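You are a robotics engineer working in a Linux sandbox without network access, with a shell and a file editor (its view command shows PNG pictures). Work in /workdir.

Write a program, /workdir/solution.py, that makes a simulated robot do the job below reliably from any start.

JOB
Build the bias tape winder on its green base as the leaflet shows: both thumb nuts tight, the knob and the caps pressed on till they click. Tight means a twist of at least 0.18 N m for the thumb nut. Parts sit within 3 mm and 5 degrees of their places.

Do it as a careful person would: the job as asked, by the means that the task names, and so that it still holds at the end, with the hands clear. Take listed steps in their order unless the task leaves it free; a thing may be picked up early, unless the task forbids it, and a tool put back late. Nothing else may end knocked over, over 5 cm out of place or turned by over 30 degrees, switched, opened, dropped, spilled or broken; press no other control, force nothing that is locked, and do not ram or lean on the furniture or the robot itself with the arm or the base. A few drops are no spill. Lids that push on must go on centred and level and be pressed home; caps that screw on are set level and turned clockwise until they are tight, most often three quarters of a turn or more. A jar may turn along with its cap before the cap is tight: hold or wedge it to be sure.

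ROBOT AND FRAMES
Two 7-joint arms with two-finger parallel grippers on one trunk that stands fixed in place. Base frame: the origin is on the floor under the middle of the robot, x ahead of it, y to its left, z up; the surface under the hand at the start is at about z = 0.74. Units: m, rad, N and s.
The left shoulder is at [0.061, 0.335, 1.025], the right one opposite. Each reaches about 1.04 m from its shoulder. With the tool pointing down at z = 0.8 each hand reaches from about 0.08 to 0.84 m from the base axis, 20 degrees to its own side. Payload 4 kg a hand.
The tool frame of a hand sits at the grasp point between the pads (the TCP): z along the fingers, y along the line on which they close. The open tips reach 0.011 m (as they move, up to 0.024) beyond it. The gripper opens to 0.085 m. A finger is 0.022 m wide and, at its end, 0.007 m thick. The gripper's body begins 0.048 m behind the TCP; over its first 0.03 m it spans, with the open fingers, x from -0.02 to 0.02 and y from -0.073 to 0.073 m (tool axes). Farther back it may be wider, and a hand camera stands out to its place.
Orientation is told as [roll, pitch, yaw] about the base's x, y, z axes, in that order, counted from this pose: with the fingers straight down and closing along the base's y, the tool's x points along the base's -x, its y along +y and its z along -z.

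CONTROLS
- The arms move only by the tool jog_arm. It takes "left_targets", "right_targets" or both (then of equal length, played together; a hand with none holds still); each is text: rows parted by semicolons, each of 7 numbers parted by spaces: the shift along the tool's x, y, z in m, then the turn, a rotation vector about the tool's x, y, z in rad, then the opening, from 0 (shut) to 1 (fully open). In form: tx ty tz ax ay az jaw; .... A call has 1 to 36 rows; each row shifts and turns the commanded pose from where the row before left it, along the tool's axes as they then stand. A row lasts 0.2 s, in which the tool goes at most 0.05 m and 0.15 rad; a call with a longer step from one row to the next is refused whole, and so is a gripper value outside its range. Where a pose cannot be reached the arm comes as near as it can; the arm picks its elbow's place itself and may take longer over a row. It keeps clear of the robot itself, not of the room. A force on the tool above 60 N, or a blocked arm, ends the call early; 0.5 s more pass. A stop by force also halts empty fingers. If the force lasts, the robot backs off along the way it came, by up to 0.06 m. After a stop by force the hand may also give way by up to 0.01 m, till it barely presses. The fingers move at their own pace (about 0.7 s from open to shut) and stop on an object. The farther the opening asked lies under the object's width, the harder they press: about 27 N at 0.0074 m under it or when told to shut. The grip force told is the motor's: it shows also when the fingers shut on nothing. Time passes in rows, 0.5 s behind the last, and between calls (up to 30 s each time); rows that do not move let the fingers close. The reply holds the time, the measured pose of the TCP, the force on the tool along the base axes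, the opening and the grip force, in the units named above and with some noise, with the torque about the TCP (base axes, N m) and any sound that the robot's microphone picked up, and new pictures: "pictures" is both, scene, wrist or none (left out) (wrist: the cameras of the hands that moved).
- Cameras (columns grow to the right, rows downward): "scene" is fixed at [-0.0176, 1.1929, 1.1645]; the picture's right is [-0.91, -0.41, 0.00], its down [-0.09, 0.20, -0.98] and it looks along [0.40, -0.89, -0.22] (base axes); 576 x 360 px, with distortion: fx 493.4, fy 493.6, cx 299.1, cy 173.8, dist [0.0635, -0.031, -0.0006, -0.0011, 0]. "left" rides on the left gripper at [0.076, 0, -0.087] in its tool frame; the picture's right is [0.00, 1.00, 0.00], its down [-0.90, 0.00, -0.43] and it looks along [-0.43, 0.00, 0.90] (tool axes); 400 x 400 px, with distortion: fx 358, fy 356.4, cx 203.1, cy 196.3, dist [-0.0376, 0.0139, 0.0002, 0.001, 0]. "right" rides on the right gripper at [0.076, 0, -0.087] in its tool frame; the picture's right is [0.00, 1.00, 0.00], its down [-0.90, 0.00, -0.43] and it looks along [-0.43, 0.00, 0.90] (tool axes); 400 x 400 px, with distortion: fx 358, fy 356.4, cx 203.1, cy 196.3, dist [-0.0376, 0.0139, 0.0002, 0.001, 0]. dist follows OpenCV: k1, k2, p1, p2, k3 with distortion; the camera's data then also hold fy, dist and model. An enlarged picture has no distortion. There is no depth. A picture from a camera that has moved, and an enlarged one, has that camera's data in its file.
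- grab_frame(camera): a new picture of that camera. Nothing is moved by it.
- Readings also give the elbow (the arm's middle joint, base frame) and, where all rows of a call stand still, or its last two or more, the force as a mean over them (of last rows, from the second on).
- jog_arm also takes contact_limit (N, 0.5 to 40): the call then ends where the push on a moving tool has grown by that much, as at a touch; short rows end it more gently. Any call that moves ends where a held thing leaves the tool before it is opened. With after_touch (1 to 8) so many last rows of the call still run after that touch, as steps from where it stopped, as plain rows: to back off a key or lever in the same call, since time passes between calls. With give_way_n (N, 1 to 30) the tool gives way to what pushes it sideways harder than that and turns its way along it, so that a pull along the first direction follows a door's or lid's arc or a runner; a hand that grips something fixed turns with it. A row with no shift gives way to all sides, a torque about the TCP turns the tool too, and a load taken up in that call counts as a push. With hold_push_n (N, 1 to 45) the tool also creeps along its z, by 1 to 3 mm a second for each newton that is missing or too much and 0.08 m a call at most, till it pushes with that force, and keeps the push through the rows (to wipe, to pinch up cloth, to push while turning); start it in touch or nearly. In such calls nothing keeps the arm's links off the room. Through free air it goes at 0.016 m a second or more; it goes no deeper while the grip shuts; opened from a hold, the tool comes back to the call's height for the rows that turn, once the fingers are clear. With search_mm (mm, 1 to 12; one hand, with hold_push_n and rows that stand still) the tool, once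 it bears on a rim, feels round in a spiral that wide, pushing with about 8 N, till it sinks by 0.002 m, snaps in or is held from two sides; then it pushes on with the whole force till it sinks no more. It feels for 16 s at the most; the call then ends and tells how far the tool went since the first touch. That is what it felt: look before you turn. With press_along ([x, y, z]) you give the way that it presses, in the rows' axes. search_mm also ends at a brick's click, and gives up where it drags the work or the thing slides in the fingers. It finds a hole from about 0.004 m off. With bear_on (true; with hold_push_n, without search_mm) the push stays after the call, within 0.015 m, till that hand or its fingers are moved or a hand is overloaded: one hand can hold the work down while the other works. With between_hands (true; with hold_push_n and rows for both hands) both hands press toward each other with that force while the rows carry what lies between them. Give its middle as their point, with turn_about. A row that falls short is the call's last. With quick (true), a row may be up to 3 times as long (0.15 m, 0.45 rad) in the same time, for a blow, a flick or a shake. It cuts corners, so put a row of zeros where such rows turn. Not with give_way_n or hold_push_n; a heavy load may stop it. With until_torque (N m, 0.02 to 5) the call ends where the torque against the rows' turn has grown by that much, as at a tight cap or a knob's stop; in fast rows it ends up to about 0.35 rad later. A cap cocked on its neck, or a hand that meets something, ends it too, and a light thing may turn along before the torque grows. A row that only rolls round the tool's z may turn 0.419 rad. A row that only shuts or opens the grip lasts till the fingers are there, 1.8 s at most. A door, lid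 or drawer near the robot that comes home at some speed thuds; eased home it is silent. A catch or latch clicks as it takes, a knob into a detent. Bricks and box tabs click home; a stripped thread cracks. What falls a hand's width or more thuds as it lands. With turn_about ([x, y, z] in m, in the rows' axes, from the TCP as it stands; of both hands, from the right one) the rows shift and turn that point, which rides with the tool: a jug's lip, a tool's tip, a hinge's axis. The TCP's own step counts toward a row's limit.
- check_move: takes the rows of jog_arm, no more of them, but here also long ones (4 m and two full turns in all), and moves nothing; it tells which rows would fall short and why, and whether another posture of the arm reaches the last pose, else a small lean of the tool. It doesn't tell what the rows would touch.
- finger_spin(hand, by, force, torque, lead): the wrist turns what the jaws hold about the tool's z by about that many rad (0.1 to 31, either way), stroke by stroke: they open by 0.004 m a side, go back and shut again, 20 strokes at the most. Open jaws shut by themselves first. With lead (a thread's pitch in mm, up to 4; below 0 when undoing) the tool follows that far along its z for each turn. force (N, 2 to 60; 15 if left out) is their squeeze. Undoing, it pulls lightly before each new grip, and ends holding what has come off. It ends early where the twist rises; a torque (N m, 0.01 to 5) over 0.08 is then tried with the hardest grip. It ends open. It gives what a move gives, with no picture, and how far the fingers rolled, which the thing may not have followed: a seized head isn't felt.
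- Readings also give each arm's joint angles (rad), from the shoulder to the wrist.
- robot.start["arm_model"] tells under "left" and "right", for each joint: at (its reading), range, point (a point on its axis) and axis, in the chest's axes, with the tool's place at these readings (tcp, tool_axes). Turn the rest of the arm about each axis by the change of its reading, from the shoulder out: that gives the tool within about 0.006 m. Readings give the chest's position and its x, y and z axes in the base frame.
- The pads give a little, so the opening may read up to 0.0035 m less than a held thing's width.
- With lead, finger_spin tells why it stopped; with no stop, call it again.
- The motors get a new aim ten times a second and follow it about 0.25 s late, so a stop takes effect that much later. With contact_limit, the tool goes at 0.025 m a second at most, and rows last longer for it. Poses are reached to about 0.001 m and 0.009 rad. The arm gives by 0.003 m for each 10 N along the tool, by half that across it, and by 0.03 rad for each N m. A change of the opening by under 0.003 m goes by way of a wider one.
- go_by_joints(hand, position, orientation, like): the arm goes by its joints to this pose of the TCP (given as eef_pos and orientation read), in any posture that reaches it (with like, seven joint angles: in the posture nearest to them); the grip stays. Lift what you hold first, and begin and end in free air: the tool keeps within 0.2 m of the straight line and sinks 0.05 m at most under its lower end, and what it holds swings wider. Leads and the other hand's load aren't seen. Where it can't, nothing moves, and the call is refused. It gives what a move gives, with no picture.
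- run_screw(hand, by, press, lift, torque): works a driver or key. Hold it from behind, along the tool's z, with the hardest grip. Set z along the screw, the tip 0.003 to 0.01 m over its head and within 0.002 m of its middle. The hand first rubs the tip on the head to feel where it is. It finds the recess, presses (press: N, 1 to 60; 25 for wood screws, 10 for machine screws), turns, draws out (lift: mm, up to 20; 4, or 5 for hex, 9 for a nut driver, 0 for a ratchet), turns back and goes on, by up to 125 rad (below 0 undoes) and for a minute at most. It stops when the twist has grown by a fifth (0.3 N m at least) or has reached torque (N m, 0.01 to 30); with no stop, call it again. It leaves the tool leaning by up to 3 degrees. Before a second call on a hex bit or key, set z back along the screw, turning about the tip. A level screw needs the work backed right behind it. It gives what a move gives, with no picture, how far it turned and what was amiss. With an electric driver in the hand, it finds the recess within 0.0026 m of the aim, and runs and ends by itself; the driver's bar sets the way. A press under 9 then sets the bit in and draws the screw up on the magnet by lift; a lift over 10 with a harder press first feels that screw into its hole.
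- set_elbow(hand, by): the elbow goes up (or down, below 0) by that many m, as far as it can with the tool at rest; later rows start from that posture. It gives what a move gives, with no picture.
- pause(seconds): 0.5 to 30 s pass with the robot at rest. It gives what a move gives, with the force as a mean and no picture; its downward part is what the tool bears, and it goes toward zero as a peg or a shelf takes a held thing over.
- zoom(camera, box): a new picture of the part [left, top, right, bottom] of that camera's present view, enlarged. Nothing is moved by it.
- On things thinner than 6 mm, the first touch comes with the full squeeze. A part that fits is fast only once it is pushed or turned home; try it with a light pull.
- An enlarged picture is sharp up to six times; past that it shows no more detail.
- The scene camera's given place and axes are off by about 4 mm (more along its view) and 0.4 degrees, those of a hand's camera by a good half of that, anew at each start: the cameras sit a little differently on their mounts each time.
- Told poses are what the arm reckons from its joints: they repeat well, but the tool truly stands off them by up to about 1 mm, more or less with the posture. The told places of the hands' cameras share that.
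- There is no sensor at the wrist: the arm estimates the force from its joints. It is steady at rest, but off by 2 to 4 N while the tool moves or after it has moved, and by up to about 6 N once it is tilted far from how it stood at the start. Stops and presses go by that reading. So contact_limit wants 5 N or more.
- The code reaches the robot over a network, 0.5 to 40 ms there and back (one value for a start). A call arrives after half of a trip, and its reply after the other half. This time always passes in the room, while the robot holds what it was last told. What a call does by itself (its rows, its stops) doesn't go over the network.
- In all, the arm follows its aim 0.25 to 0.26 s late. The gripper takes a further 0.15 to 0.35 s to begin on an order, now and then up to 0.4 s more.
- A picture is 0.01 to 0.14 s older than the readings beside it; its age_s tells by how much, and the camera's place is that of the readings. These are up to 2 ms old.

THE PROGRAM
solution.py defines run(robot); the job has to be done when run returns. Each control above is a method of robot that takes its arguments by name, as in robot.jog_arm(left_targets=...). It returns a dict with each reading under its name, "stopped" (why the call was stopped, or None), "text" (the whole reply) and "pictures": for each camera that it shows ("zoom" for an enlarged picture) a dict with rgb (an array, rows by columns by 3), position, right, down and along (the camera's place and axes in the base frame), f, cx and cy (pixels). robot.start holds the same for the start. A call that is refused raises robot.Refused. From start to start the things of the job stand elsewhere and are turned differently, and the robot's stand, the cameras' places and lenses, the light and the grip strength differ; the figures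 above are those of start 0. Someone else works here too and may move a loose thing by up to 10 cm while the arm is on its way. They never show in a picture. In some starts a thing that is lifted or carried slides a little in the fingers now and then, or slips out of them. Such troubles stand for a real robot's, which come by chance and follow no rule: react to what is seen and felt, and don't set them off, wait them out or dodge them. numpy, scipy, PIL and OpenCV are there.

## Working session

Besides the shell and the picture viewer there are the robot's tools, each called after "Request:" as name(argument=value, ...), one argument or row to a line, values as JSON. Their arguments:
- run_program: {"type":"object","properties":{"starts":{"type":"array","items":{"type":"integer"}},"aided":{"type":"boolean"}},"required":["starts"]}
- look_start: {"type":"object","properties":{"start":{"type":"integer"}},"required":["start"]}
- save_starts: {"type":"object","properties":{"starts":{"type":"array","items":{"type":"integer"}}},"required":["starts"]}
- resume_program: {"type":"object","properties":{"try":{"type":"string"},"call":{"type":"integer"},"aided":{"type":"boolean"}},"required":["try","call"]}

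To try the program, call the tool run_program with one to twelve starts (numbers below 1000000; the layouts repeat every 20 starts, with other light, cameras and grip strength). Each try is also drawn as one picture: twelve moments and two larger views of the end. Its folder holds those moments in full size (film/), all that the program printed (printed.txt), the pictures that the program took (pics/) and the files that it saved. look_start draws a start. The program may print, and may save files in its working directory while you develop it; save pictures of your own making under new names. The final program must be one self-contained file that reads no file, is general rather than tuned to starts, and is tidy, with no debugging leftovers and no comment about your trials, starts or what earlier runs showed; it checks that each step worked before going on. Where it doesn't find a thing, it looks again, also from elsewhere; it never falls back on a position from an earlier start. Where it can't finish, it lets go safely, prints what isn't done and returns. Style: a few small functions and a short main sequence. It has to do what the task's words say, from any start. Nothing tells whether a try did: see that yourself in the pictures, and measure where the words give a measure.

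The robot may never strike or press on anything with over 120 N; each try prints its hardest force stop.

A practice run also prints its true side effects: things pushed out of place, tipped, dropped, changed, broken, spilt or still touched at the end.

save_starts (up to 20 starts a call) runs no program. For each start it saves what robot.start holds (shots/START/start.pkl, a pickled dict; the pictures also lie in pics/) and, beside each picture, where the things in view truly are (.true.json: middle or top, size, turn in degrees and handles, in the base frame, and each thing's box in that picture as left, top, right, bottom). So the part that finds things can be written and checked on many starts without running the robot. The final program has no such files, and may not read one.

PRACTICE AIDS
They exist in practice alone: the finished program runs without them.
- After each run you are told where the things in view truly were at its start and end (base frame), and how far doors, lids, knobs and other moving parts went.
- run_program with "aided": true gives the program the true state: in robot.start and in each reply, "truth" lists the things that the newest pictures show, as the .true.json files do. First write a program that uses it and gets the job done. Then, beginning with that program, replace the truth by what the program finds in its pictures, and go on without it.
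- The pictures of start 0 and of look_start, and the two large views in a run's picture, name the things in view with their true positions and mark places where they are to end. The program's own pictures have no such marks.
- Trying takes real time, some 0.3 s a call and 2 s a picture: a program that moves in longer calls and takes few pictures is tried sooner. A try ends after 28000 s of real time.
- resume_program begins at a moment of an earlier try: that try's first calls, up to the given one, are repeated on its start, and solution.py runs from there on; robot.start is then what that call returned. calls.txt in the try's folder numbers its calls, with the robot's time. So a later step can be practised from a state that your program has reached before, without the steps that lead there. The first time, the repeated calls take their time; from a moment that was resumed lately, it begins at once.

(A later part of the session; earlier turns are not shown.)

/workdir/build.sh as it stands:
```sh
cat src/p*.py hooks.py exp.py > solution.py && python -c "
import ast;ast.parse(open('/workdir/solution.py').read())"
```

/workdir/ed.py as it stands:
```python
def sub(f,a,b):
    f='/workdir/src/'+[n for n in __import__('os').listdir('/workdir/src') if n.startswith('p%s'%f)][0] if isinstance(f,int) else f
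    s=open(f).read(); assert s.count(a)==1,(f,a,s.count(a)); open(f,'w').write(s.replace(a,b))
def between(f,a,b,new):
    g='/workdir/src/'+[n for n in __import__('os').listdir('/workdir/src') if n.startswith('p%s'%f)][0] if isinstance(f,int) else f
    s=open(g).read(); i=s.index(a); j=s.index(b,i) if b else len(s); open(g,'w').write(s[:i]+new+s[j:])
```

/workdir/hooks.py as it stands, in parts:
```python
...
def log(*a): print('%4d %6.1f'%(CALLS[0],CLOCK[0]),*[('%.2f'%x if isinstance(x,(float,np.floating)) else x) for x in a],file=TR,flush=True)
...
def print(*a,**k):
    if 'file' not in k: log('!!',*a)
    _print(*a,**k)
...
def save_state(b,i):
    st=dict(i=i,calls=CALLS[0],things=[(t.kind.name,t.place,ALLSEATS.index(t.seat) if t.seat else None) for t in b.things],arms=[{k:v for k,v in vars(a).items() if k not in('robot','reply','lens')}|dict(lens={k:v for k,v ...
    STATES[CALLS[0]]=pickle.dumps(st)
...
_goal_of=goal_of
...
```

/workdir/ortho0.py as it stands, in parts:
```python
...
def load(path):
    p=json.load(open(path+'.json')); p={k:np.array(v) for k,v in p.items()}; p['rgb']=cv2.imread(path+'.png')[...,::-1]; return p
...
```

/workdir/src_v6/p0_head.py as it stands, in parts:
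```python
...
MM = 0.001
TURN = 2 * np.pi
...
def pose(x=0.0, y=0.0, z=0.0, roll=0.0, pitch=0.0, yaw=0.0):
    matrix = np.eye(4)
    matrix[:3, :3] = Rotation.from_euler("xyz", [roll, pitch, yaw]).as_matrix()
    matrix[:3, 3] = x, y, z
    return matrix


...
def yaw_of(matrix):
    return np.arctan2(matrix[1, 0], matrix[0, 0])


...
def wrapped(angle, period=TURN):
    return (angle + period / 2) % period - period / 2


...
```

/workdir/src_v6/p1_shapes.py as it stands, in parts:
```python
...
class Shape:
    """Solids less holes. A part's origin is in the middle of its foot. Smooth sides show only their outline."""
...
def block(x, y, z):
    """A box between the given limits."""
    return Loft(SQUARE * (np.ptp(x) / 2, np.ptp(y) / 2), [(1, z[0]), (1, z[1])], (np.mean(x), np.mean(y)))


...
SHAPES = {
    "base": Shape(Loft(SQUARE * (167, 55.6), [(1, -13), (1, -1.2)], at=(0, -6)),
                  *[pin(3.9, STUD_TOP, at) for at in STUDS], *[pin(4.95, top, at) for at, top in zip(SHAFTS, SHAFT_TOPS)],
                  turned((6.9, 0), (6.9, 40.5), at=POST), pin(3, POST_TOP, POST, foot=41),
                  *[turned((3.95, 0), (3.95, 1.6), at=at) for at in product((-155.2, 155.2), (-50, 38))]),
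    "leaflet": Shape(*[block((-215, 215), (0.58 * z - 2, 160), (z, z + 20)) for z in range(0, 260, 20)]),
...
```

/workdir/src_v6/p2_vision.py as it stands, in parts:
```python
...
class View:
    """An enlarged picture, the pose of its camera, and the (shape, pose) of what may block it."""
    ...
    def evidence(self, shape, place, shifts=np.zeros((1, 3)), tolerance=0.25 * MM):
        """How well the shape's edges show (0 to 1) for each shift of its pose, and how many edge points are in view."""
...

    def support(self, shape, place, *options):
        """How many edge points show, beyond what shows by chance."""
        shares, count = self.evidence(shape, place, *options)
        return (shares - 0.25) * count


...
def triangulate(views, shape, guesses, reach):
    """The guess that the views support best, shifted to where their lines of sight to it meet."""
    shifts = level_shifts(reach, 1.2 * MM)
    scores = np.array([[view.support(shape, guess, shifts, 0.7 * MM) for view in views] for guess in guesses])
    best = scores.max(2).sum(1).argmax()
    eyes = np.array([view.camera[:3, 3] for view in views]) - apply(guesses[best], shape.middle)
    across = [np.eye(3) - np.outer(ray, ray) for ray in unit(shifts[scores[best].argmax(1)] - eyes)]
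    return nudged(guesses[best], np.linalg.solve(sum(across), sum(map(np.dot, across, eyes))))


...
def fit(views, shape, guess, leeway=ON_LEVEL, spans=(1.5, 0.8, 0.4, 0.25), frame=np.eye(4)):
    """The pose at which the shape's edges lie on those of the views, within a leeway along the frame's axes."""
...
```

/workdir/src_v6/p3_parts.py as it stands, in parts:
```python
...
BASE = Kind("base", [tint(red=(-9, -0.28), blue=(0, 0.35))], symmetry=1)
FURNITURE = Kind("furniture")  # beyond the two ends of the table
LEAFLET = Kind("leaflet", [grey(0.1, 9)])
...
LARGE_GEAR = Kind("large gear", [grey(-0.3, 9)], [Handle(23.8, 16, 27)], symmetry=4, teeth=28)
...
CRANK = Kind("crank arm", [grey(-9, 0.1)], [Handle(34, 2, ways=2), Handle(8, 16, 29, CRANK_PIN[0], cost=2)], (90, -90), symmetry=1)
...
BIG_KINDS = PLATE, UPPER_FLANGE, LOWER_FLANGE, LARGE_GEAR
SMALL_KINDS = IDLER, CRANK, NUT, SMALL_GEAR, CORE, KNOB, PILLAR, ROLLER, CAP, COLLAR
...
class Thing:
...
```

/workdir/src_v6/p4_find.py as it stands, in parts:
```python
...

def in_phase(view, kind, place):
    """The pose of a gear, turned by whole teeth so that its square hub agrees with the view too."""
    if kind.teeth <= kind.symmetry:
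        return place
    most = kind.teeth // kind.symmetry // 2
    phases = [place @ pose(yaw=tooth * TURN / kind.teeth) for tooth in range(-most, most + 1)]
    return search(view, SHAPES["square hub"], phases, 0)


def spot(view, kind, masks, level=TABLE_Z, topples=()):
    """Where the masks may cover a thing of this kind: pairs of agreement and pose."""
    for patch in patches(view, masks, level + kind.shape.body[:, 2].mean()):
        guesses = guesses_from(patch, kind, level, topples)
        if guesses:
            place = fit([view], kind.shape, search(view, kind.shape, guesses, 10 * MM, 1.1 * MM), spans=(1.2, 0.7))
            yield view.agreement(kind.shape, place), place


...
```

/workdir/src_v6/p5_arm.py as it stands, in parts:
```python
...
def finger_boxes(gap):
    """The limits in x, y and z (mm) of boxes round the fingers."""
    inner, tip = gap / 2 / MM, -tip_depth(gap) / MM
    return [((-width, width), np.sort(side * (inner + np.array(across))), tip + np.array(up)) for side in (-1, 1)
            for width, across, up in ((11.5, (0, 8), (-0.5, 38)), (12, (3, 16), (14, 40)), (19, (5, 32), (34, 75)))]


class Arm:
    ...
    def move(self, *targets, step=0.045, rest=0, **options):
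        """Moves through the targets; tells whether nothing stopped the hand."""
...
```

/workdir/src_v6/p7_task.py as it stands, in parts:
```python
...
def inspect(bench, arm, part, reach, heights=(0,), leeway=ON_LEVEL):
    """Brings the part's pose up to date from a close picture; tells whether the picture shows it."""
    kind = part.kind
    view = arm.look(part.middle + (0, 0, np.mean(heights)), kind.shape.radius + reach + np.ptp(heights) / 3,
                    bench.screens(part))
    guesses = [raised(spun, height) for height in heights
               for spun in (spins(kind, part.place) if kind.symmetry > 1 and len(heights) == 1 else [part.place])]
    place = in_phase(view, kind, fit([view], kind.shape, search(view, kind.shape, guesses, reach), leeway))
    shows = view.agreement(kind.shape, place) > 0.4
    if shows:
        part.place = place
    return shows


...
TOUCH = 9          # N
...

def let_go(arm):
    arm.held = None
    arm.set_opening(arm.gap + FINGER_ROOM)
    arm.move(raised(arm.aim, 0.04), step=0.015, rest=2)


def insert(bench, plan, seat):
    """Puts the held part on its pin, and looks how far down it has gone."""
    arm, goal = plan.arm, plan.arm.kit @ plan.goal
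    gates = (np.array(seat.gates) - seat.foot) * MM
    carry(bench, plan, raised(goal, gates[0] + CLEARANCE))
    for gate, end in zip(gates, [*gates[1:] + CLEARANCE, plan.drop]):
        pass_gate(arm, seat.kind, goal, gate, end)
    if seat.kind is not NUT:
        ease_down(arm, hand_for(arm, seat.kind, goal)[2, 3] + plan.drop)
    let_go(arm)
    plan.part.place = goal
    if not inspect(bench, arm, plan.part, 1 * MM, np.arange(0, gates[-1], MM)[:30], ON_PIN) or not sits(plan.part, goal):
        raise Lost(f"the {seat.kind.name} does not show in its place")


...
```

View /workdir/v/ends_035.png

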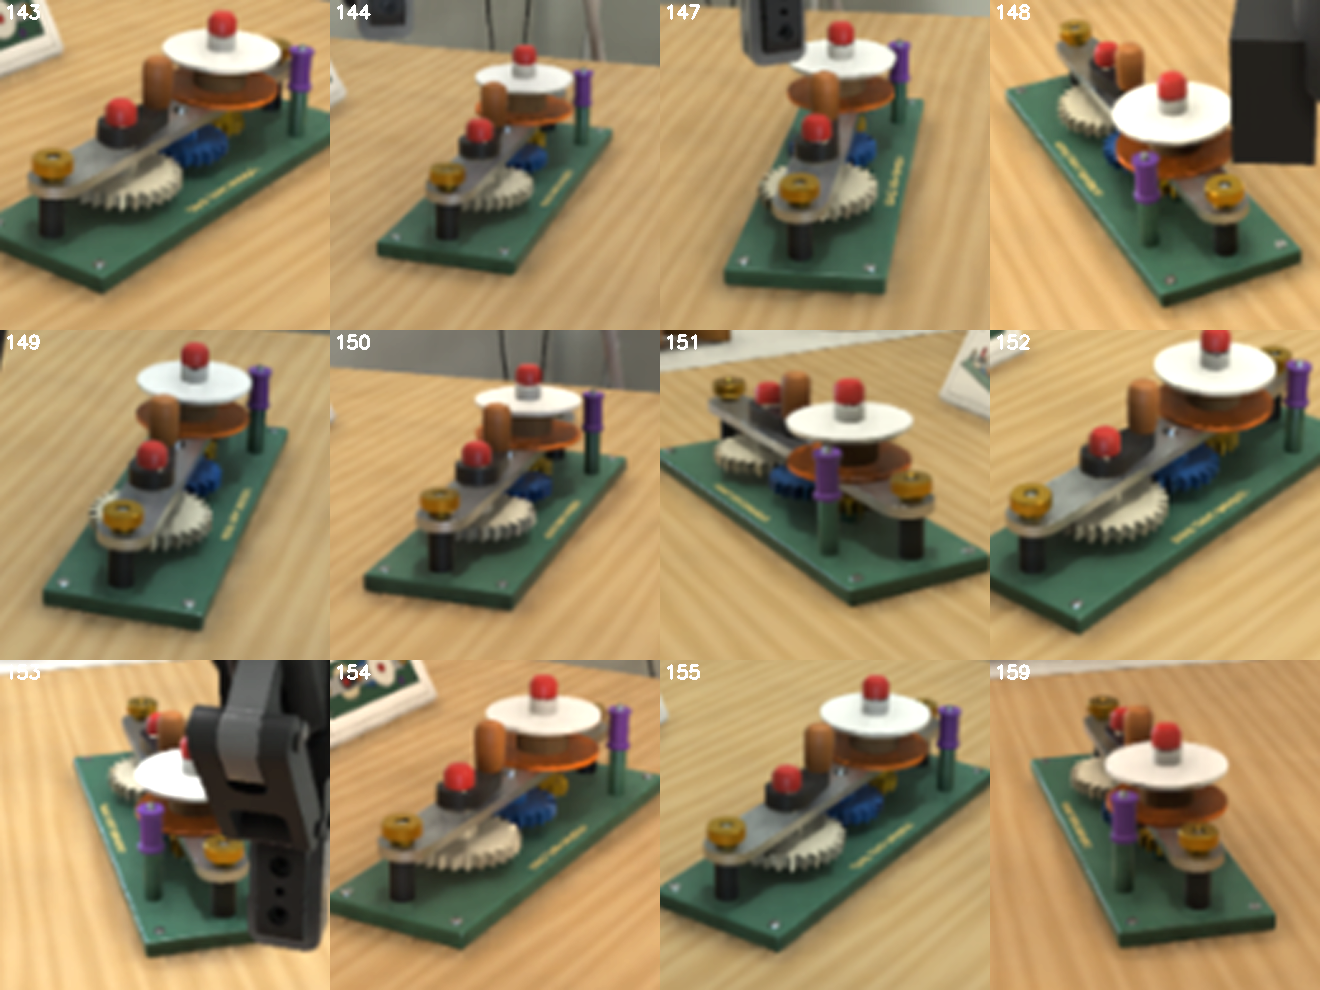

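```bash
cd /workdir && grep -n -A32 "===== 12" runs/035_start149/trace.txt | cut -c1-200; for r in runs/03[345]_start*; do echo -n "$r "; grep -h "mounted large\|mounted crank\|mounted knob" $r/trace.txt | sed 's/.*mounted//' | awk '{printf "%s %s | ", $1, $NF}'; grep -h "mounted knob" $r/trace.txt | sed 's/.*knob//' | cut -c1-22; done
```

```text
125: 330  822.8 ===== 12 crank arm real 1241
126- 330  822.8   state
127- 334  829.7   fit 63 inspect r agr 0.69 d [ 0.3  0.1 -0.  -0.  -0.   0.1]
128- 334  829.7   plan right 2.22 leans [0. 0.] drop 0 at [377.1  -4.5 740.    0.   -0.  114. ] to [-67.8   0.   43.    0.    0.   -0.1]
129- 338  840.4   fit 64 inspect r agr 0.71 d [-0.3 -0.6 -0.   0.  -0.   1.1]
130- 342  851.8   fit 65 check_hold r agr 0.70 d [ 0.1  0.3 -0.1 -0.  -0.8  0.2]
131- 344  857.5   sunk short 1.30 F [-1.6, -5.2, 4.4] gap 8.20 24.50
132- 347  860.8   fit 66 inspect r agr 0.39 d [ 0.2 -0.1 -1.   0.   0.   0.7]
133- 347  860.8 !! the crank arm does not show in its place; looking for it
134- 363  889.9   locate 67 crank arm from [466.  65. 813.] at [468.  62. 822.] tilt 17 agr [0.67 0.75 0.68]
135- 363  889.9   state
136- 367  923.2   fit 70 inspect l agr 0.69 d [ 0.  -0.1  0.   0.  -0.  -0.3]
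137- 367  923.2   plan left 0.92 leans [0.29 0.  ] drop 0 at [466.3  84.4 811.   -3.5  16.5 -89.4] to [-67.8   0.   43.    0.    0.    3.1]
138- 371  935.2   fit 71 inspect l agr 0.75 d [ 0.   0.2 -0.  -0.  -0.  -0.2]
139- 375  943.0   fit 72 check_hold l agr 0.80 d [-0.   0.4 -0.4  0.   0.2 -0. ]
140- 377  948.3   > jog_arm {'contact_limit': 9} z 831.5 F [1.4, -0.5, -0.1] T [0.24, 0.27, 0.04] gap 33.90 21.50 stopped in row 14 (left hand): CONTACT
141- 378  950.0   sunk short 0.34 F [0.4, -1.8, 0.0] gap 33.90 21.10
142- 381  953.3   fit 73 inspect l agr 0.72 d [ 0.1  0.2  0.7 -0.1 -0.  -0.3]
143- 381  953.3 mounted crank arm [-68.3  -0.1  43.7   0.1   0.    2.8]
144- 381  953.3 ===== 13 lower reel flange real 1445
145- 381  953.3   state
146- 385  959.4   fit 74 inspect l agr 0.76 d [-0.  -0.1  0.   0.   0.   0.3]
147- 385  959.4   plan right 0.58 leans [0. 0.] drop 0 at [ 488.  -226.5  740.     0.    -0.   -12.6] to [60.1  0.  43.   0.   0.  90.9]
148- 391  973.4   fit 75 inspect r agr 0.68 d [-0.2  0.1 -0.  -0.  -0.   0.8]
149- 395  983.6   fit 76 check_hold r agr 0.64 d [ 0.   0.1  0.3  0.  -0.2 -0.3]
150- 397  992.5   sunk short 0.20 F [-2.1, -1.1, 1.4] gap 32.80 21.00
151- 400  995.4   fit 77 inspect r agr 0.68 d [-0.4  0.2  0.6  0.   0.1  0.6]
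152- 400  995.4 mounted lower reel flange [59.5  0.5 43.6  0.1 -0.1 91.6]
153- 400  995.4 ===== 14 knob real 1504
154- 400  995.4   state
155- 404 1001.8   fit 78 inspect r agr 0.61 d [ 0.  -0.5 -0.  -0.  -0.   0.8]
156- 404 1001.8   plan right 0.22 leans [0. 0.] drop 0 at [ 562.8 -122.1  740.    -0.    -0.     0.2] to [-23.6   3.1  56.5   0.    0.  108.4]
157- 408 1007.4   fit 79 inspect r agr 0.72 d [-0.  -0.3  0.  -0.   0.   0.2]
runs/033_start123 large 89.9] | crank 0.3] | knob 149.9] |  [-22.1   1.3  56.2   
runs/033_start124 large 89.6] | crank -0.2] | knob 120.7] |  [-23.4  -0.5  55.9   
runs/033_start126 large ] | runs/033_start128 large 90.4] | crank 0.5] | knob 106.1] |  [-24.4   0.9  59.    
runs/033_start129 large 90.2] | crank -0.7] | knob 105.9] |  [-23.2  -1.   58.3   
runs/033_start131 large 0.3] | crank 0.6] | knob 135.7] |  [-22.7   1.   55.7  -
runs/033_start133 large 89.8] | crank -0.2] | knob 89.2] |  [-23.4   0.3  58.3   
runs/033_start136 large 89.9] | crank -0.1] | knob 104.5] |  [-23.1   0.7  54.6   
runs/033_start137 runs/033_start139 large 89.9] | crank -0.4] | knob 120.8] |  [-23.7   0.8  54.7   
runs/033_start140 large 89.9] | crank 0.1] | knob 15.1] |  [-22.2   1.2  56.2   
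runs/033_start142 large 89.8] | crank 0.2] | knob 107.3] |  [-23.5   1.4  58.1   
runs/034_start127 large -16.9] | crank -3.9] | knob 130.3] |  [-24.5  -2.8  53.9   
runs/034_start130 large 0.1] | crank -0.1] | knob 74.8] |  [-22.5   1.3  56.8   
runs/034_start132 large 87.5] | crank ] | knob 132.7] |  [-23.8  -2.5  58.5   
runs/034_start134 large 0.2] | crank ] | knob 76.6] |  [-23.1   2.2  57.   -
runs/034_start135 large 0.1] | crank 0.3] | knob 105.2] |  [-23.    2.   54.7   
runs/034_start138 large 90.3] | crank 0.4] | knob 165.4] |  [-23.5   0.   60.   -
runs/034_start141 large 90.1] | crank 0.6] | knob 75.7] |  [-23.4   0.   58.2   
runs/034_start145 large 90.2] | crank 0.3] | knob 134.8] |  [-23.    0.2  57.9   
runs/034_start146 large -0.2] | crank -0.4] | knob 167.8] |  [-24.1   0.2  58.8  -
runs/034_start156 large 90.3] | crank 0.3] | knob 90.2] |  [-22.7   1.3  55.9   
runs/034_start157 large 90.1] | crank 0.4] | knob 151.5] |  [-22.2   1.7  57.5   
runs/034_start162 large 90.1] | crank 0.6] | knob 105.3] |  [-23.9   1.7  58.6   
runs/035_start143 large ] | crank -0.1] | knob 165.6] |  [-22.8   1.1  56.8   
runs/035_start144 large 90.2] | crank 0.5] | knob 122.6] |  [-23.4   2.   55.1   
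runs/035_start147 large 89.7] | crank -0.6] | knob 121.2] |  [-23.    0.4  55.5   
runs/035_start148 large ] | crank 0.4] | knob 105.8] |  [-23.8   0.6  58.    
runs/035_start149 large 90.1] | crank 2.8] | knob 109.7] |  [-23.3   3.1  58.1   
runs/035_start150 large ] | crank -0.2] | knob 75.3] |  [-23.5  -0.7  58.    
runs/035_start151 large 0.1] | crank ] | knob 151.1] |  [-23.5   1.9  57.4   
runs/035_start152 large 90.2] | crank 1.7] | knob 137.7] |  [-23.9   2.4  57.8   
runs/035_start153 large 89.8] | crank -0.1] | knob 90.6] |  [-22.6  -0.2  56.6   
runs/035_start154 large 0.4] | crank 0.6] | knob 75.8] |  [-22.6   0.6  57.4   
runs/035_start155 large -0.3] | crank 1.4] | knob 120.3] |  [-23.4   0.5  54.5   
runs/035_start159 large 89.8] | crank -0.3] | knob 120.3] |  [-22.2   0.5  55.6   
```

View /workdir/v/a.png

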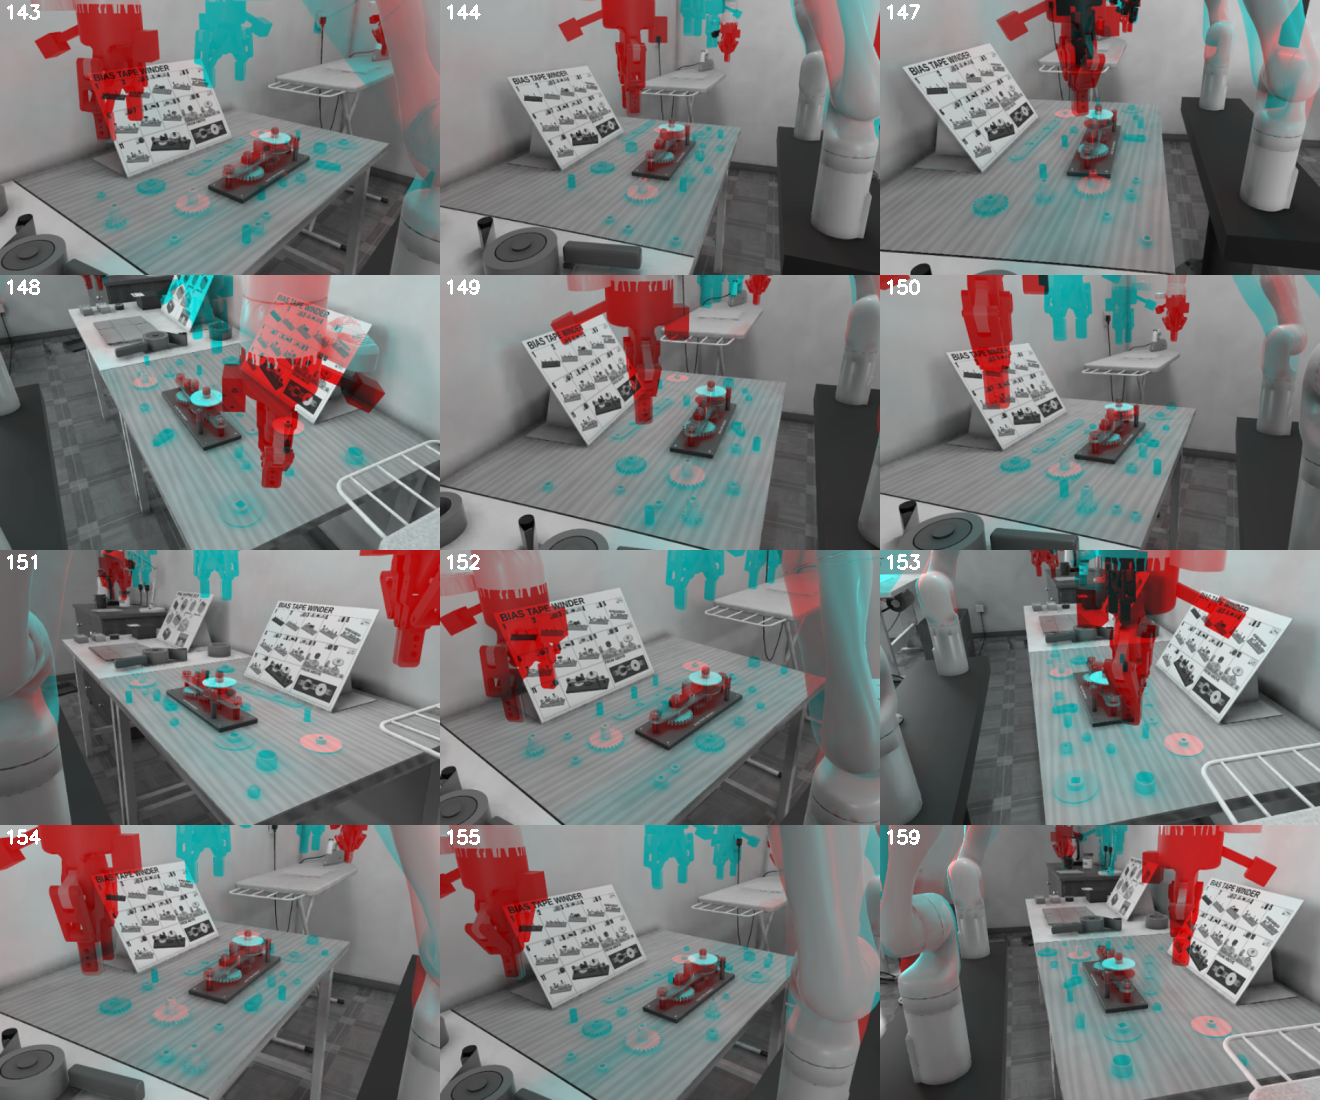

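```bash
cd /workdir && cat ed.py && python - <<'E'
from ed import *
sub(7,'''def let_go(arm):
''','''def align_crank(arm, place):
    """Turns the held crank, and the gears with it, to point along the plate as in the leaflet; returns its pose then."""
    ahead = yaw_of(inv(arm.kit) @ place)
    if abs(ahead) < 0.025:
        return place
    way = [place @ pose(yaw=-turn) @ inv(place) @ arm.aim for turn in np.linspace(0, ahead, 12)]
    arm.move(*way, rest=1, contact_limit=TOUCH)
    return place @ pose(yaw=yaw_of(inv(place) @ arm.pose @ arm.held))


def let_go(arm):
''')
sub(7,'''[2, 3] + plan.drop)
    let_go(arm)
''','''[2, 3] + plan.drop)
    if seat.kind is CRANK:
        goal = align_crank(arm, goal)
    let_go(arm)
''')
E
grep -n -B1 -A1 "===== 3 " runs/035_start149/trace.txt runs/035_start144/trace.txt | cut -c1-120
cat > exp.py <<'E'
RESUME=('035_start149',363); UNTIL=15
E
sh build.sh
```

```text
def sub(f,a,b):
    f='/workdir/src/'+[n for n in __import__('os').listdir('/workdir/src') if n.startswith('p%s'%f)][0] if isinstance(f,int) else f
    s=open(f).read(); assert s.count(a)==1,(f,a,s.count(a)); open(f,'w').write(s.replace(a,b))
def between(f,a,b,new):
    g='/workdir/src/'+[n for n in __import__('os').listdir('/workdir/src') if n.startswith('p%s'%f)][0] if isinstance(f,int) else f
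    s=open(g).read(); i=s.index(a); j=s.index(b,i) if b else len(s); open(g,'w').write(s[:i]+new+s[j:])
runs/035_start149/trace.txt-31- 124  279.9 mounted thrust collar [60.3 -0.5  3.  -0.  -0.  45.7]
runs/035_start149/trace.txt:32: 124  279.9 ===== 3 large gear real 497
runs/035_start149/trace.txt-33- 124  279.9   state
--
runs/035_start144/trace.txt-25-  89  203.8 mounted thrust collar [59.8 -0.4  1.7 -0.1  0.  44. ]
runs/035_start144/trace.txt:26:  89  203.8 ===== 3 large gear real 372
runs/035_start144/trace.txt-27-  89  203.8   state
```

Request:
resume_program(
  try="035_start149",
  call=363,
)

```text
start 149: the program ran to its end; ended at 1140 s after 97 calls; force stops 0; side effects: none; picture: runs/036_start149/film.png
truly, at the start (base frame, m): thrust collar middle [0.713, 0.407, 0.745], turned 82.0 degrees; thrust collar middle [0.561, 0.369, 0.745], turned 136.0 degrees; thrust collar middle [0.467, 0.39, 0.745], turned 155.0 degrees; large gear middle [0.441, 0.278, 0.762], turned -77.0 degrees; idler gear middle [0.58, 0.275, 0.751], turned 54.0 degrees; small gear middle [0.394, 0.402, 0.762], turned 138.0 degrees; bridge pillar middle [0.312, 0.101, 0.756], turned 3.0 degrees; bridge pillar middle [0.467, 0.439, 0.756], turned 16.0 degrees; bridge plate middle [0.653, 0.013, 0.744], turned -99.0 degrees; crank arm middle [0.371, 0.011, 0.756], turned 115.0 degrees; lower reel flange middle [0.488, -0.227, 0.748], turned -102.0 degrees; reel core middle [0.468, -0.347, 0.752], turned -14.0 degrees; upper reel flange middle [0.672, -0.361, 0.748], turned 33.0 degrees; guide roller middle [0.702, -0.247, 0.756], turned -63.0 degrees; thumb nut middle [0.337, 0.291, 0.748], turned -28.0 degrees; thumb nut middle [0.359, 0.124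, 0.748], turned -92.0 degrees
truly, at the end (base frame, m): thrust collar middle [0.467, 0.083, 0.759], turned 108.0 degrees; thrust collar middle [0.467, -0.045, 0.759], turned 127.0 degrees; large gear middle [0.467, 0.083, 0.786], turned -87.0 degrees; idler gear middle [0.467, 0.007, 0.775], turned 19.0 degrees; small gear middle [0.467, -0.045, 0.786], turned 97.0 degrees; bridge pillar middle [0.467, -0.127, 0.77], turned -18.0 degrees; bridge pillar middle [0.467, 0.158, 0.77], turned 14.0 degrees; bridge plate middle [0.466, 0.016, 0.791], turned -90.0 degrees; crank arm middle [0.468, 0.065, 0.813], turned -87.0 degrees; lower reel flange middle [0.467, -0.044, 0.805], turned -83.0 degrees; reel core middle [0.468, -0.347, 0.752], turned -14.0 degrees; upper reel flange middle [0.672, -0.361, 0.748], turned 33.0 degrees; guide roller middle [0.423, -0.092, 0.81], turned -53.0 degrees; thumb nut middle [0.467, -0.127, 0.803], turned -38.0 degrees; thumb nut middle [0.467, 0.158, 0.803], turned -116.0 degrees; crank knob middle [0.469, 0.038, 0.827], turned 29.0 degrees
the crank arm does not show in its place; looking for it
```

```bash
cd /workdir && cut -c1-200 runs/036_start149/trace.txt
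```

```text
 363    0.0 ===== 12 crank arm real 1134
 363    0.0   state
 367  893.5   fit 0 inspect l agr 0.66 d [ 0.2 -0.2  0.  -0.   0.   0.2]
 367  893.5   plan left 0.98 leans [0.29 0.  ] drop 0 at [466.3  84.4 811.   -3.5  16.5 -89.4] to [-67.8   0.   43.    0.    0.   28.8]
 371  905.1   fit 1 inspect l agr 0.78 d [-0.1  0.   0.  -0.  -0.  -0.2]
 375  913.2   fit 2 check_hold l agr 0.74 d [ 0.1  0.4 -0.3 -0.   0.1 -0.2]
 377  918.2   > jog_arm {'contact_limit': 9} z 834.0 F [1.6, -1.0, 0.5] T [0.26, 0.32, -0.03] gap 33.90 21.40 stopped in row 13 (left hand): CONTACT
 378  919.7   > jog_arm {'contact_limit': 9} z 833.7 F [1.0, -1.6, 0.3] T [0.33, 0.25, -0.02] gap 33.90 21.50 stopped in row 5 (left hand): CONTACT
 378  919.7   sunk short 11.78 F [1.0, -1.6, 0.3] gap 33.90 21.50
 379  936.8   > jog_arm {'hold_push_n': 9, 'search_mm': 2, 'press_along': [0.003999989333341868, -0.0059999160004167995, 0.9999740002086659]} z 833.4 F [-3.8, 0.4, 10.0] T [-0.03, -0.02, -0.01] gap 33
 380  953.5   > jog_arm {'hold_push_n': 9, 'search_mm': 2, 'press_along': [0.0, -0.008999878500492074, 0.9999595002733743]} z 833.2 F [-3.1, -2.8, 8.6] T [0.28, 0.17, -0.1] gap 33.90 21.20 the left to
 381  970.3   > jog_arm {'hold_push_n': 9, 'search_mm': 2, 'press_along': [0.0, -0.004999979166692708, 0.9999875000260416]} z 833.1 F [-4.5, -4.1, 8.7] T [0.3, 0.12, 0.04] gap 33.90 20.70 the left too
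 385  976.8   fit 3 inspect l agr 0.21 d [ 0.  -0.1  0.6  0.   0.   2.2]
 385  976.8 !! the crank arm does not show in its place; looking for it
 399  997.1   locate 4 crank arm from [467.  66. 814.] at [473.  64. 819.] tilt 20 agr [0.71 0.75 0.78]
 399  997.1   state
 403 1030.4   fit 7 inspect l agr 0.68 d [-0.1 -0.1 -0.  -0.  -0.   0.4]
 403 1030.4   plan left 2.18 leans [0.35 0.  ] drop 0 at [466.4  84.2 806.9 -17.2  10.5 -85.9] to [-67.8   0.   43.    0.    0.    6.9]
 407 1041.3   fit 8 inspect l agr 0.76 d [-0.4  0.1  0.1 -0.  -0.  -0.1]
 411 1049.4   fit 9 check_hold l agr 0.68 d [-0.1 -0.  -1.1 -0.   0.8 -0.4]
 413 1055.2   sunk short 0.52 F [0.9, -1.8, 1.6] gap 8.20 25.00
 417 1060.9   fit 10 inspect l agr 0.60 d [ 0.   0.7 -0.4 -0.2 -0.1  1.8]
 417 1060.9 mounted crank arm [-68.   -0.6  43.6   0.2   0.1   2.2]
 417 1060.9 ===== 13 lower reel flange real 1445
 417 1060.9   state
 421 1066.5   fit 11 inspect l agr 0.77 d [-0.   0.2  0.  -0.   0.  -0.3]
 421 1066.5   plan right 0.58 leans [0. 0.] drop 0 at [ 488.  -226.5  740.     0.    -0.   -12.6] to [60.1  0.  43.   0.   0.  97.2]
 427 1080.1   fit 12 inspect r agr 0.74 d [ 0.1  0.2  0.  -0.  -0.   0.7]
 431 1090.5   fit 13 check_hold r agr 0.72 d [-0.4  0.1  0.6 -0.  -0.1 -0.2]
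 433 1099.4   sunk short 0.40 F [-0.8, -0.7, 0.7] gap 32.80 21.00
 436 1102.2   fit 14 inspect r agr 0.71 d [-0.2 -0.1  0.7  0.   0.1  0.3]
 436 1102.2 mounted lower reel flange [59.5  0.7 43.7  0.1 -0.1 97.7]
 436 1102.2 ===== 14 knob real 1509
 436 1102.2   state
 440 1108.8   fit 15 inspect r agr 0.66 d [ 0.9 -0.2  0.  -0.   0.   0.5]
 440 1108.8   plan right 0.22 leans [0. 0.] drop 0 at [ 562.8 -122.1  740.    -0.    -0.     0.2] to [-23.7   1.9  56.5   0.    0.  107.5]
 444 1114.5   fit 16 inspect r agr 0.74 d [-0.4 -0.2  0.  -0.   0.  -0.4]
 448 1122.7   fit 17 check_hold r agr 0.69 d [ 0.1  0.1  0.3  0.  -0.1  0.1]
 450 1126.8   > jog_arm {'contact_limit': 9} z 859.7 F [-0.8, -0.3, 1.7] T [0.17, 0.02, 0.02] gap 22.20 21.50 stopped in row 8 (right hand): CONTACT
 451 1129.1   sunk short 0.13 F [-0.8, -0.7, 1.0] gap 22.20 22.40
 454 1132.1   fit 18 inspect r agr 0.71 d [-0.   0.1  0.2 -0.   0.1 -1.2]
 454 1132.1 mounted knob [-23.4   1.8  58.7   0.1   0.  106.5]
 459 1138.7   > jog_arm {'hold_push_n': 20} z 869.2 F [-2.4, -3.8, 20.3] T [0.07, -0.04, 0.15] gap 0.00 15.40 heard: snap
```

```bash
cd /workdir && cat t42.py | head -30; cat > t50.py <<'E'
import pickle,sys,glob
exec(''.join(open(f).read() for f in sorted(glob.glob('src/p*.py'))))
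np.set_printoptions(precision=0,suppress=True,linewidth=200)
K={k.name:k for k in (BASE,LEAFLET,FURNITURE)+BIG_KINDS+SMALL_KINDS}
for r in sys.argv[1:]:
    L=pickle.load(open(r+'/log.pkl','rb'))
    for i,l in enumerate(L):
        for n,g,P in l['fits']:
            if n in('large gear','small gear') and l['tag'].endswith('inspect'):
                kind=K[n]
                th=[Thing(K[a],b) for a,b in l['things']]
                me=[t for t in th if t.kind is kind][0]
                scr=[(t.kind.shape,t.place) for t in th if t is not me and t.kind not in(LEAFLET,FURNITURE) and norm(t.middle-me.middle)<t.kind.shape.radius+kind.shape.radius+0.03]
                v=View(dict(f=l['f'],cx=l['c'][0],cy=l['c'][1],rgb=l['rgb']),l['told'],l['mount'],[(Shape(*[block(*b) for b in finger_boxes(l['gap'])]),l['pose'])]+scr)
                most=kind.teeth//kind.symmetry//2
                ph=[P@pose(yaw=t*TURN/kind.teeth) for t in range(-most,most+1)]
                ph.sort(key=lambda p:abs(wrapped(yaw_of(inv(me.place)@p),TURN/4)))
                s=np.array([v.support(SHAPES['square hub'],p,np.zeros((1,3)),0.42*MM)[0] for p in ph])
                print(r[-3:],i,l['tag'][:14].ljust(14),n[0],s-s[0],v.evidence(SHAPES['square hub'],ph[0])[1])
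E
python t50.py runs/036_start149 runs/035_start149 runs/035_start147 runs/035_start151 runs/034_start127 runs/035_start155
```

```text
from t25 import *
run,name=sys.argv[1:3]; L=pickle.load(open(f'runs/{run}/log.pkl','rb'))
for i,l in enumerate(L):
    if l['tag'].endswith(name+'/overview'):
        th=[Thing(KINDS[n],P) for n,P in l['things']]; v=mkview(l); t0=time.time()
        print(i,[(six(t.place).round(),round(float(v.agreement(t.kind.shape,t.place)),2)) for t in sightings(v,KINDS[name],th)][:3],'%.0fs'%(time.time()-t0),flush=True)
149 0 12 crank arm/i l [ 0. -4. -2. -2. -1. -2. -4.] 65
149 7 12 crank arm/i l [ 0.  6. -1. 12.  0. -1. -0.] 42
149 11 13 lower reel  s [  0. -66. -66.] 159
149 30 3 large gear/i l [  0. -15.  40. -19.   5. -15. -12.] 231
149 31 3 large gear/i l [  0. -41. -41. -59. -61. -60. -64.] 231
149 33 3 large gear/i l [  0. -37. -37. -50. -52. -49. -54.] 209
149 34 4 idler gear/i l [  0. -37. -35. -50. -49. -53. -45.] 209
149 39 5 small gear/i s [  0. -68. -65.] 223
149 41 5 small gear/i s [  0. -49. -52.] 201
149 63 12 crank arm/i l [  0. -34. -36. -41. -42. -52. -52.] 166
149 70 12 crank arm/i l [ 0. -8. -4. -7. -4. -4. -7.] 67
149 74 13 lower reel  s [  0. -55. -52.] 155
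147 22 3 large gear/i l [  0. -12.  24. -17.  -0. -15.  -7.] 231
147 23 3 large gear/i l [  0. -20. -20. -30. -25. -35. -35.] 223
147 27 3 large gear/i l [  0. -24. -18. -30. -35. -40. -44.] 223
147 29 3 large gear/i l [  0. -21. -20. -31. -25. -39. -35.] 199
147 30 4 idler gear/i l [  0. -23. -20. -28. -35. -41. -46.] 199
147 35 5 small gear/i s [  0. -66. -69.] 230
147 37 5 small gear/i s [  0. -50. -52.] 200
147 59 12 crank arm/i l [  0. -34. -30. -41. -42. -53. -54.] 160
147 63 13 lower reel  s [  0. -63. -59.] 159
151 22 3 large gear/i l [  0. -15.  35. -19.  -4. -12. -14.] 231
151 23 3 large gear/i l [  0. -40. -44. -52. -51. -55. -49.] 231
151 25 3 large gear/i l [  0. -37. -37. -49. -51. -48. -57.] 207
151 26 4 idler gear/i l [  0. -35. -34. -45. -44. -50. -43.] 205
151 31 5 small gear/i s [ 0. 19.  2.] 230
151 40 5 small gear/i s [  0. -65. -67.] 228
151 42 5 small gear/i s [  0. -59. -56.] 198
151 64 12 crank arm/i l [  0. -36. -30. -40. -43. -50. -55.] 159
151 68 13 lower reel  s [  0. -60. -61.] 149
127 22 3 large gear/i l [  0. -16. -17. -25. -23. -32. -32.] 223
127 24 3 large gear/i l [  0. -13. -10. -17. -17. -19. -17.] 205
127 28 4 idler gear/i l [  0.  33. -13.  -2. -11. -14. -15.] 210
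127 33 5 small gear/i s [  0. -72. -67.] 229
127 35 5 small gear/i s [  0. -51. -51.] 200
127 57 12 crank arm/i l [  0. -29. -28. -39. -39. -41. -45.] 159
127 61 13 lower reel  s [  0. -68. -63.] 159
155 22 3 large gear/i l [  0.  31. -13.  -1. -16.  -9.  -9.] 229
155 23 3 large gear/i l [  0. -32. -27. -43. -42. -40. -45.] 229
155 25 3 large gear/i l [  0. -30. -35. -48. -46. -51. -43.] 208
155 26 4 idler gear/i l [  0. -33. -29. -43. -44. -41. -48.] 208
155 31 5 small gear/i s [  0. -73. -79.] 231
155 33 5 small gear/i s [  0. -57. -52.] 206
155 106 12 crank arm/i l [  0. -31. -33. -48. -44. -49. -47.] 158
155 110 13 lower reel  s [  0. -62. -61.] 160
```

```bash
cd /workdir && python - <<'E'
from ed import *
between(4,'def in_phase(','def spot(','''def in_phase(view, part, place):
    """A gear's new pose, turned by whole teeth so that its square hub agrees with the view; in doubt, with its old pose."""
    kind = part.kind
    if kind.teeth <= kind.symmetry:
        return place

    def score(phase):
        unturned = abs(wrapped(yaw_of(inv(part.place) @ phase), TURN / kind.symmetry)) < np.pi / kind.teeth
        return view.support(SHAPES["square hub"], phase, tolerance=0.4 * MM)[0] + 4 * unturned

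    most = kind.teeth // kind.symmetry // 2
    return max((place @ pose(yaw=tooth * TURN / kind.teeth) for tooth in range(-most, most + 1)), key=score)


''')
sub(7,'in_phase(view, kind, fit(','in_phase(view, part, fit(')
sub(2,'def support(self, shape, place, *options):','def support(self, shape, place, **options):')
sub(2,'self.evidence(shape, place, *options)','self.evidence(shape, place, **options)')
sub(2,'view.support(shape, guess, shifts, 0.7 * MM)','view.support(shape, guess, shifts=shifts, tolerance=0.7 * MM)')
E
cat > exp.py <<'E'
RESUME=('035_start144',89); UNTIL=15
_g2=goal_of
def goal_of(b,seat):
    if traceback.extract_stack()[-2].name=='mount': save_state(b,ALLSEATS.index(seat)); log('  state')
    g=_goal_of(b,seat)
    return g@pose(yaw=0.6) if seat.kind is LARGE_GEAR else g
E
sh build.sh
```

```text
(no output)
```

Request:
resume_program(
  try="035_start144",
  call=89,
)

```text
start 144: the program ran to its end; ended at 899 s after 271 calls; force stops 0; side effects: none; picture: runs/037_start144/film.png
truly, at the start (base frame, m): thrust collar middle [0.464, 0.483, 0.745], turned -110.0 degrees; thrust collar middle [0.36, 0.491, 0.745], turned 32.0 degrees; thrust collar middle [0.516, 0.463, 0.745], turned 30.0 degrees; large gear middle [0.493, 0.33, 0.762], turned 88.0 degrees; idler gear middle [0.668, 0.215, 0.751], turned 89.0 degrees; small gear middle [0.407, 0.203, 0.762], turned -109.0 degrees; bridge pillar middle [0.404, 0.274, 0.756], turned 179.0 degrees; bridge pillar middle [0.687, 0.344, 0.756], turned 73.0 degrees; bridge plate middle [0.716, -0.203, 0.744], turned 89.0 degrees; crank arm middle [0.412, 0.027, 0.756], turned 104.0 degrees; lower reel flange middle [0.46, -0.215, 0.748], turned -91.0 degrees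; reel core middle [0.653, 0.036, 0.752], turned -167.0 degrees; upper reel flange middle [0.622, -0.235, 0.748], turned -83.0 degrees; guide roller middle [0.466, -0.123, 0.756], turned 30.0 degrees; thumb nut middle [0.364, 0.135, 0.748], turned 26.0 degrees; thumb nut middle [0.359, -0.068, 0.748], turned -35.0 degrees
truly, at the end (base frame, m): thrust collar middle [0.517, 0.057, 0.759], turned -150.0 degrees; thrust collar middle [0.517, 0.005, 0.759], turned -27.0 degrees; thrust collar middle [0.517, 0.133, 0.759], turned -17.0 degrees; large gear middle [0.517, 0.133, 0.786], turned 3.0 degrees; idler gear middle [0.517, 0.057, 0.775], turned 101.0 degrees; small gear middle [0.517, 0.005, 0.786], turned -163.0 degrees; bridge pillar middle [0.517, -0.077, 0.77], turned 142.0 degrees; bridge pillar middle [0.517, 0.208, 0.77], turned 58.0 degrees; bridge plate middle [0.517, 0.065, 0.791], turned -90.0 degrees; crank arm middle [0.517, 0.114, 0.813], turned -88.0 degrees; lower reel flange middle [0.518, 0.005, 0.805], turned -73.0 degrees; reel core middle [0.653, 0.036, 0.752], turned -167.0 degrees; upper reel flange middle [0.622, -0.235, 0.748], turned -83.0 degrees; guide roller middle [0.473, -0.042, 0.81], turned 120.0 degrees; thumb nut middle [0.517, -0.077, 0.803], turned 0.0 degrees; thumb nut middle [0.517, 0.208, 0.803], turned -29.0 degrees
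```

```bash
cd /workdir && grep "mounted" runs/037_start144/trace.txt; grep -A22 "===== 12" runs/037_start144/trace.txt | cut -c1-200
```

```text
 106  239.2 mounted large gear [-68.2   0.3  10.6  -0.   -0.1  34.2]
 123  273.3 mounted idler gear [ 8.3 -0.2 10.8 -0.   0.  62.8]
 141  313.4 mounted small gear [59.6  0.2 10.5  0.1 -0.  79.9]
 154  341.7 mounted bridge pillar [-143.4    0.1    1.5   -0.1   -0.    74.8]
 167  369.7 mounted bridge pillar [142.7   0.    2.3  -0.   -0.1  60.1]
 188  431.5 mounted bridge plate [ 0.9 -0.5 33.4 -0.  -0.1  0.1]
 204  465.9 mounted thumb nut [-142.9    0.7   50.    -0.1   -0.1  121.5]
 254  619.1 mounted thumb nut [141.7  -0.   49.7  -0.1  -0.1  89.4]
 298  767.9 mounted guide roller [106.7 -44.1  40.7   0.    0.  178.8]
 318  815.3 mounted crank arm [-67.8  -0.3  44.3   0.2   0.    1.6]
 335  852.0 mounted lower reel flange [ 60.3   0.2  43.6  -0.1  -0.1 107.3]
 354  890.7 mounted knob [-23.2   1.   55.4   0.1   0.  122.5]
 298  767.9 ===== 12 crank arm real 748
 298  767.9   state
 302  774.8   fit 34 inspect l agr 0.73 d [-0.1  0.   0.   0.  -0.  -0.1]
 302  774.8   plan right 1.81 leans [0. 0.] drop 0 at [416.5   8.5 740.    0.    0.  104.3] to [-67.8   0.   43.    0.    0.   34.2]
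 308  790.4   fit 35 inspect r agr 0.69 d [ 0.6  0.3 -0.   0.   0.   0.2]
 312  802.6   fit 36 check_hold r agr 0.75 d [-0.4 -0.4  0.5  0.  -0.2 -0.8]
 314  808.1   sunk short 0.54 F [0.0, 0.9, 0.8] gap 33.90 28.20
 318  815.3   fit 37 inspect r agr 0.70 d [ 0.2  0.9  0.3 -0.2 -0.   1.5]
 318  815.3 mounted crank arm [-67.8  -0.3  44.3   0.2   0.    1.6]
 318  815.3 ===== 13 lower reel flange real 792
 318  815.3   state
 322  823.9   fit 38 inspect r agr 0.71 d [ 0.1  0.3  0.   0.   0.  -0.5]
 322  823.9   plan right 0.37 leans [0. 0.] drop 0 at [ 460.5 -216.2  740.    -0.    -0.     0.9] to [ 60.1   0.   43.    0.    0.  107. ]
 326  829.9   fit 39 inspect r agr 0.60 d [ 0.1 -0.3  0.  -0.   0.   1.9]
 330  839.8   fit 40 check_hold r agr 0.68 d [-0.3 -0.4  0.7  0.  -0.2 -0.1]
 332  849.0   sunk short 0.62 F [0.0, 1.4, 2.5] gap 32.90 29.80
 335  852.0   fit 41 inspect r agr 0.65 d [-0.1  0.2  0.6  0.1 -0.   0.3]
 335  852.0 mounted lower reel flange [ 60.3   0.2  43.6  -0.1  -0.1 107.3]
 335  852.0 ===== 14 knob real 826
 335  852.0   state
 339  857.5   fit 42 inspect r agr 0.60 d [ 0.5 -0.4 -0.  -0.  -0.   0.4]
 339  857.5   plan left 0.44 leans [0. 0.] drop 0 at [ 381.2 -213.2  740.    -0.    -0.    -0.5] to [-23.7   0.7  56.5   0.    0.  122. ]
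 345  872.8   fit 43 inspect l agr 0.71 d [ 0.2  0.2 -0.  -0.   0.  -0.3]
```

```bash
cd /workdir && : > exp.py && awk 'length>120 {print FILENAME":"FNR": "$0}' src/p*.py | sed 's/src\///'
```

```text
p1_shapes.py:144:                   *[pin(3.9, STUD_TOP, at) for at in STUDS], *[pin(4.95, top, at) for at, top in zip(SHAFTS, SHAFT_TOPS)],
p1_shapes.py:158:     "guide roller": Shape(turned((9.5, 0), (9.5, 2.9), (8, 4.7), (8, 27.3), (9.5, 29.1), (9.5, 32)), bore(3.3, 32, 0.5)),
p2_vision.py:75:         grain = self.sample(self.grain(span / pixel / 4), self.pixels(points[:, None] + across[:, None] * offsets[:, None]))
p2_vision.py:121:     scores = np.array([[view.support(shape, guess, shifts=shifts, tolerance=0.7 * MM) for view in views] for guess in guesses])
p3_parts.py:41: PLATE = Kind("bridge plate", [grey(-0.3, 9)], [Handle(38, 1.5, x=x, ways=2, cost=abs(x) / 20) for x in (0, -20, 20, -40)],
p3_parts.py:47: SMALL_GEAR = Kind("small gear", [tint(red=(-0.2, 0.2), blue=(-9, -0.25))], [Handle(23.8, 22, 27)], (110,), symmetry=4, teeth=12)
p3_parts.py:48: CRANK = Kind("crank arm", [grey(-9, 0.1)], [Handle(34, 2, ways=2), Handle(8, 16, 29, CRANK_PIN[0], cost=2)], (90, -90), symmetry=1)
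p3_parts.py:53: PILLAR = Kind("bridge pillar", [tint((-9, -0.45), (-0.28, -0.02), (0.06, 0.45))], [Handle(18, 6, 16.5)], (90,), reversible=True)
p4_find.py:43:     return [place @ middle @ pose(yaw=step * period / (2 * count + 1)) @ inv(middle) for step in range(-count, count + 1)]
p4_find.py:49:     return [pose(*middle, np.radians(tilt), 0, step * TURN / count) @ pose(*-kind.shape.middle) for step in range(count)]
p4_find.py:80:     """A gear's new pose, turned by whole teeth so that its square hub agrees with the view; in doubt, with its old pose."""
p4_find.py:108:             guesses = lying(part.kind, apply(place, shape.middle), tilt) if shape.radius < 0.1 else propped(place, reach)
p4_find.py:113:             place = triangulate(views, shape, [place @ nudged(middle, turn=turn) @ inv(middle) for turn in turns], 8 * MM)
p4_find.py:174:     white = [patch for view in views for patch in patches(view, tinted(view, LEAFLET, unexplained(view, kit, things)), TABLE_Z)
p5_arm.py:68:         bend = np.arccos(np.clip((x * x + y * y + z * z - UPPER_ARM ** 2 - FOREARM ** 2) / (2 * UPPER_ARM * FOREARM), -1, 1))
p5_arm.py:95:         return np.array([np.hypot(x, y), np.arctan2(y, x), hand[2, 3], roll, pitch, wrapped(yaw - np.arctan2(y, x) - np.pi)])
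p5_arm.py:152:             if not self.move(at_height(start, z), step=0.002, contact_limit=force) and "row's line" in self.reply["text"]:
p5_arm.py:158:             self.note(self.robot.go_by_joints(hand=self.name, position=hand[:3, 3].tolist(), like=self.posture(hand).tolist(),
p6_plan.py:60:                 yield 3 + 4 * slant, width, inv(part.place) @ centre @ way @ pose(0, (left + right)[1] / 2, tip + tip_depth(width))
p6_plan.py:108:     """The cost, the arm, the width and the grip of each way to pick the part up with at most so much effort, best first."""
p6_plan.py:111:         if not overhang(part.kind, part.place, grip, width) and room(hand_boxes(width + 4 * MM), grip, part.kind.shape.cloud) > 0:
p6_plan.py:112:             efforts = {arm: effort(arm, part.place @ grip, width + FINGER_ROOM) + repeats(arm, part.place @ grip) for arm in arms}
p6_plan.py:140:     return best_plan(things[0].place, effort, part, picks, goals, 0 if seat.kind is PLATE else (seat.gates[0] - seat.foot) * MM)
p6_plan.py:167:     """A way to stand the part on a free spot; else to lay it there so that it can be stood up next; else just to move it."""
p7_task.py:68:         agreement, place = max(spot(view, BASE, tinted(view, BASE), BASE_Z), key=lambda pair: pair[0], default=(0, None))
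p7_task.py:265:     """Turns the held crank, and the gears with it, to point along the plate as in the leaflet; returns its pose then."""
p7_task.py:293:     if not inspect(bench, arm, plan.part, 1 * MM, np.arange(0, gates[-1], MM)[:30], ON_PIN) or not sits(plan.part, goal):
p7_task.py:306:     """Takes a part to its seat, or to a free spot if the seat is None. Whatever happens, the bench knows where it ends."""
```

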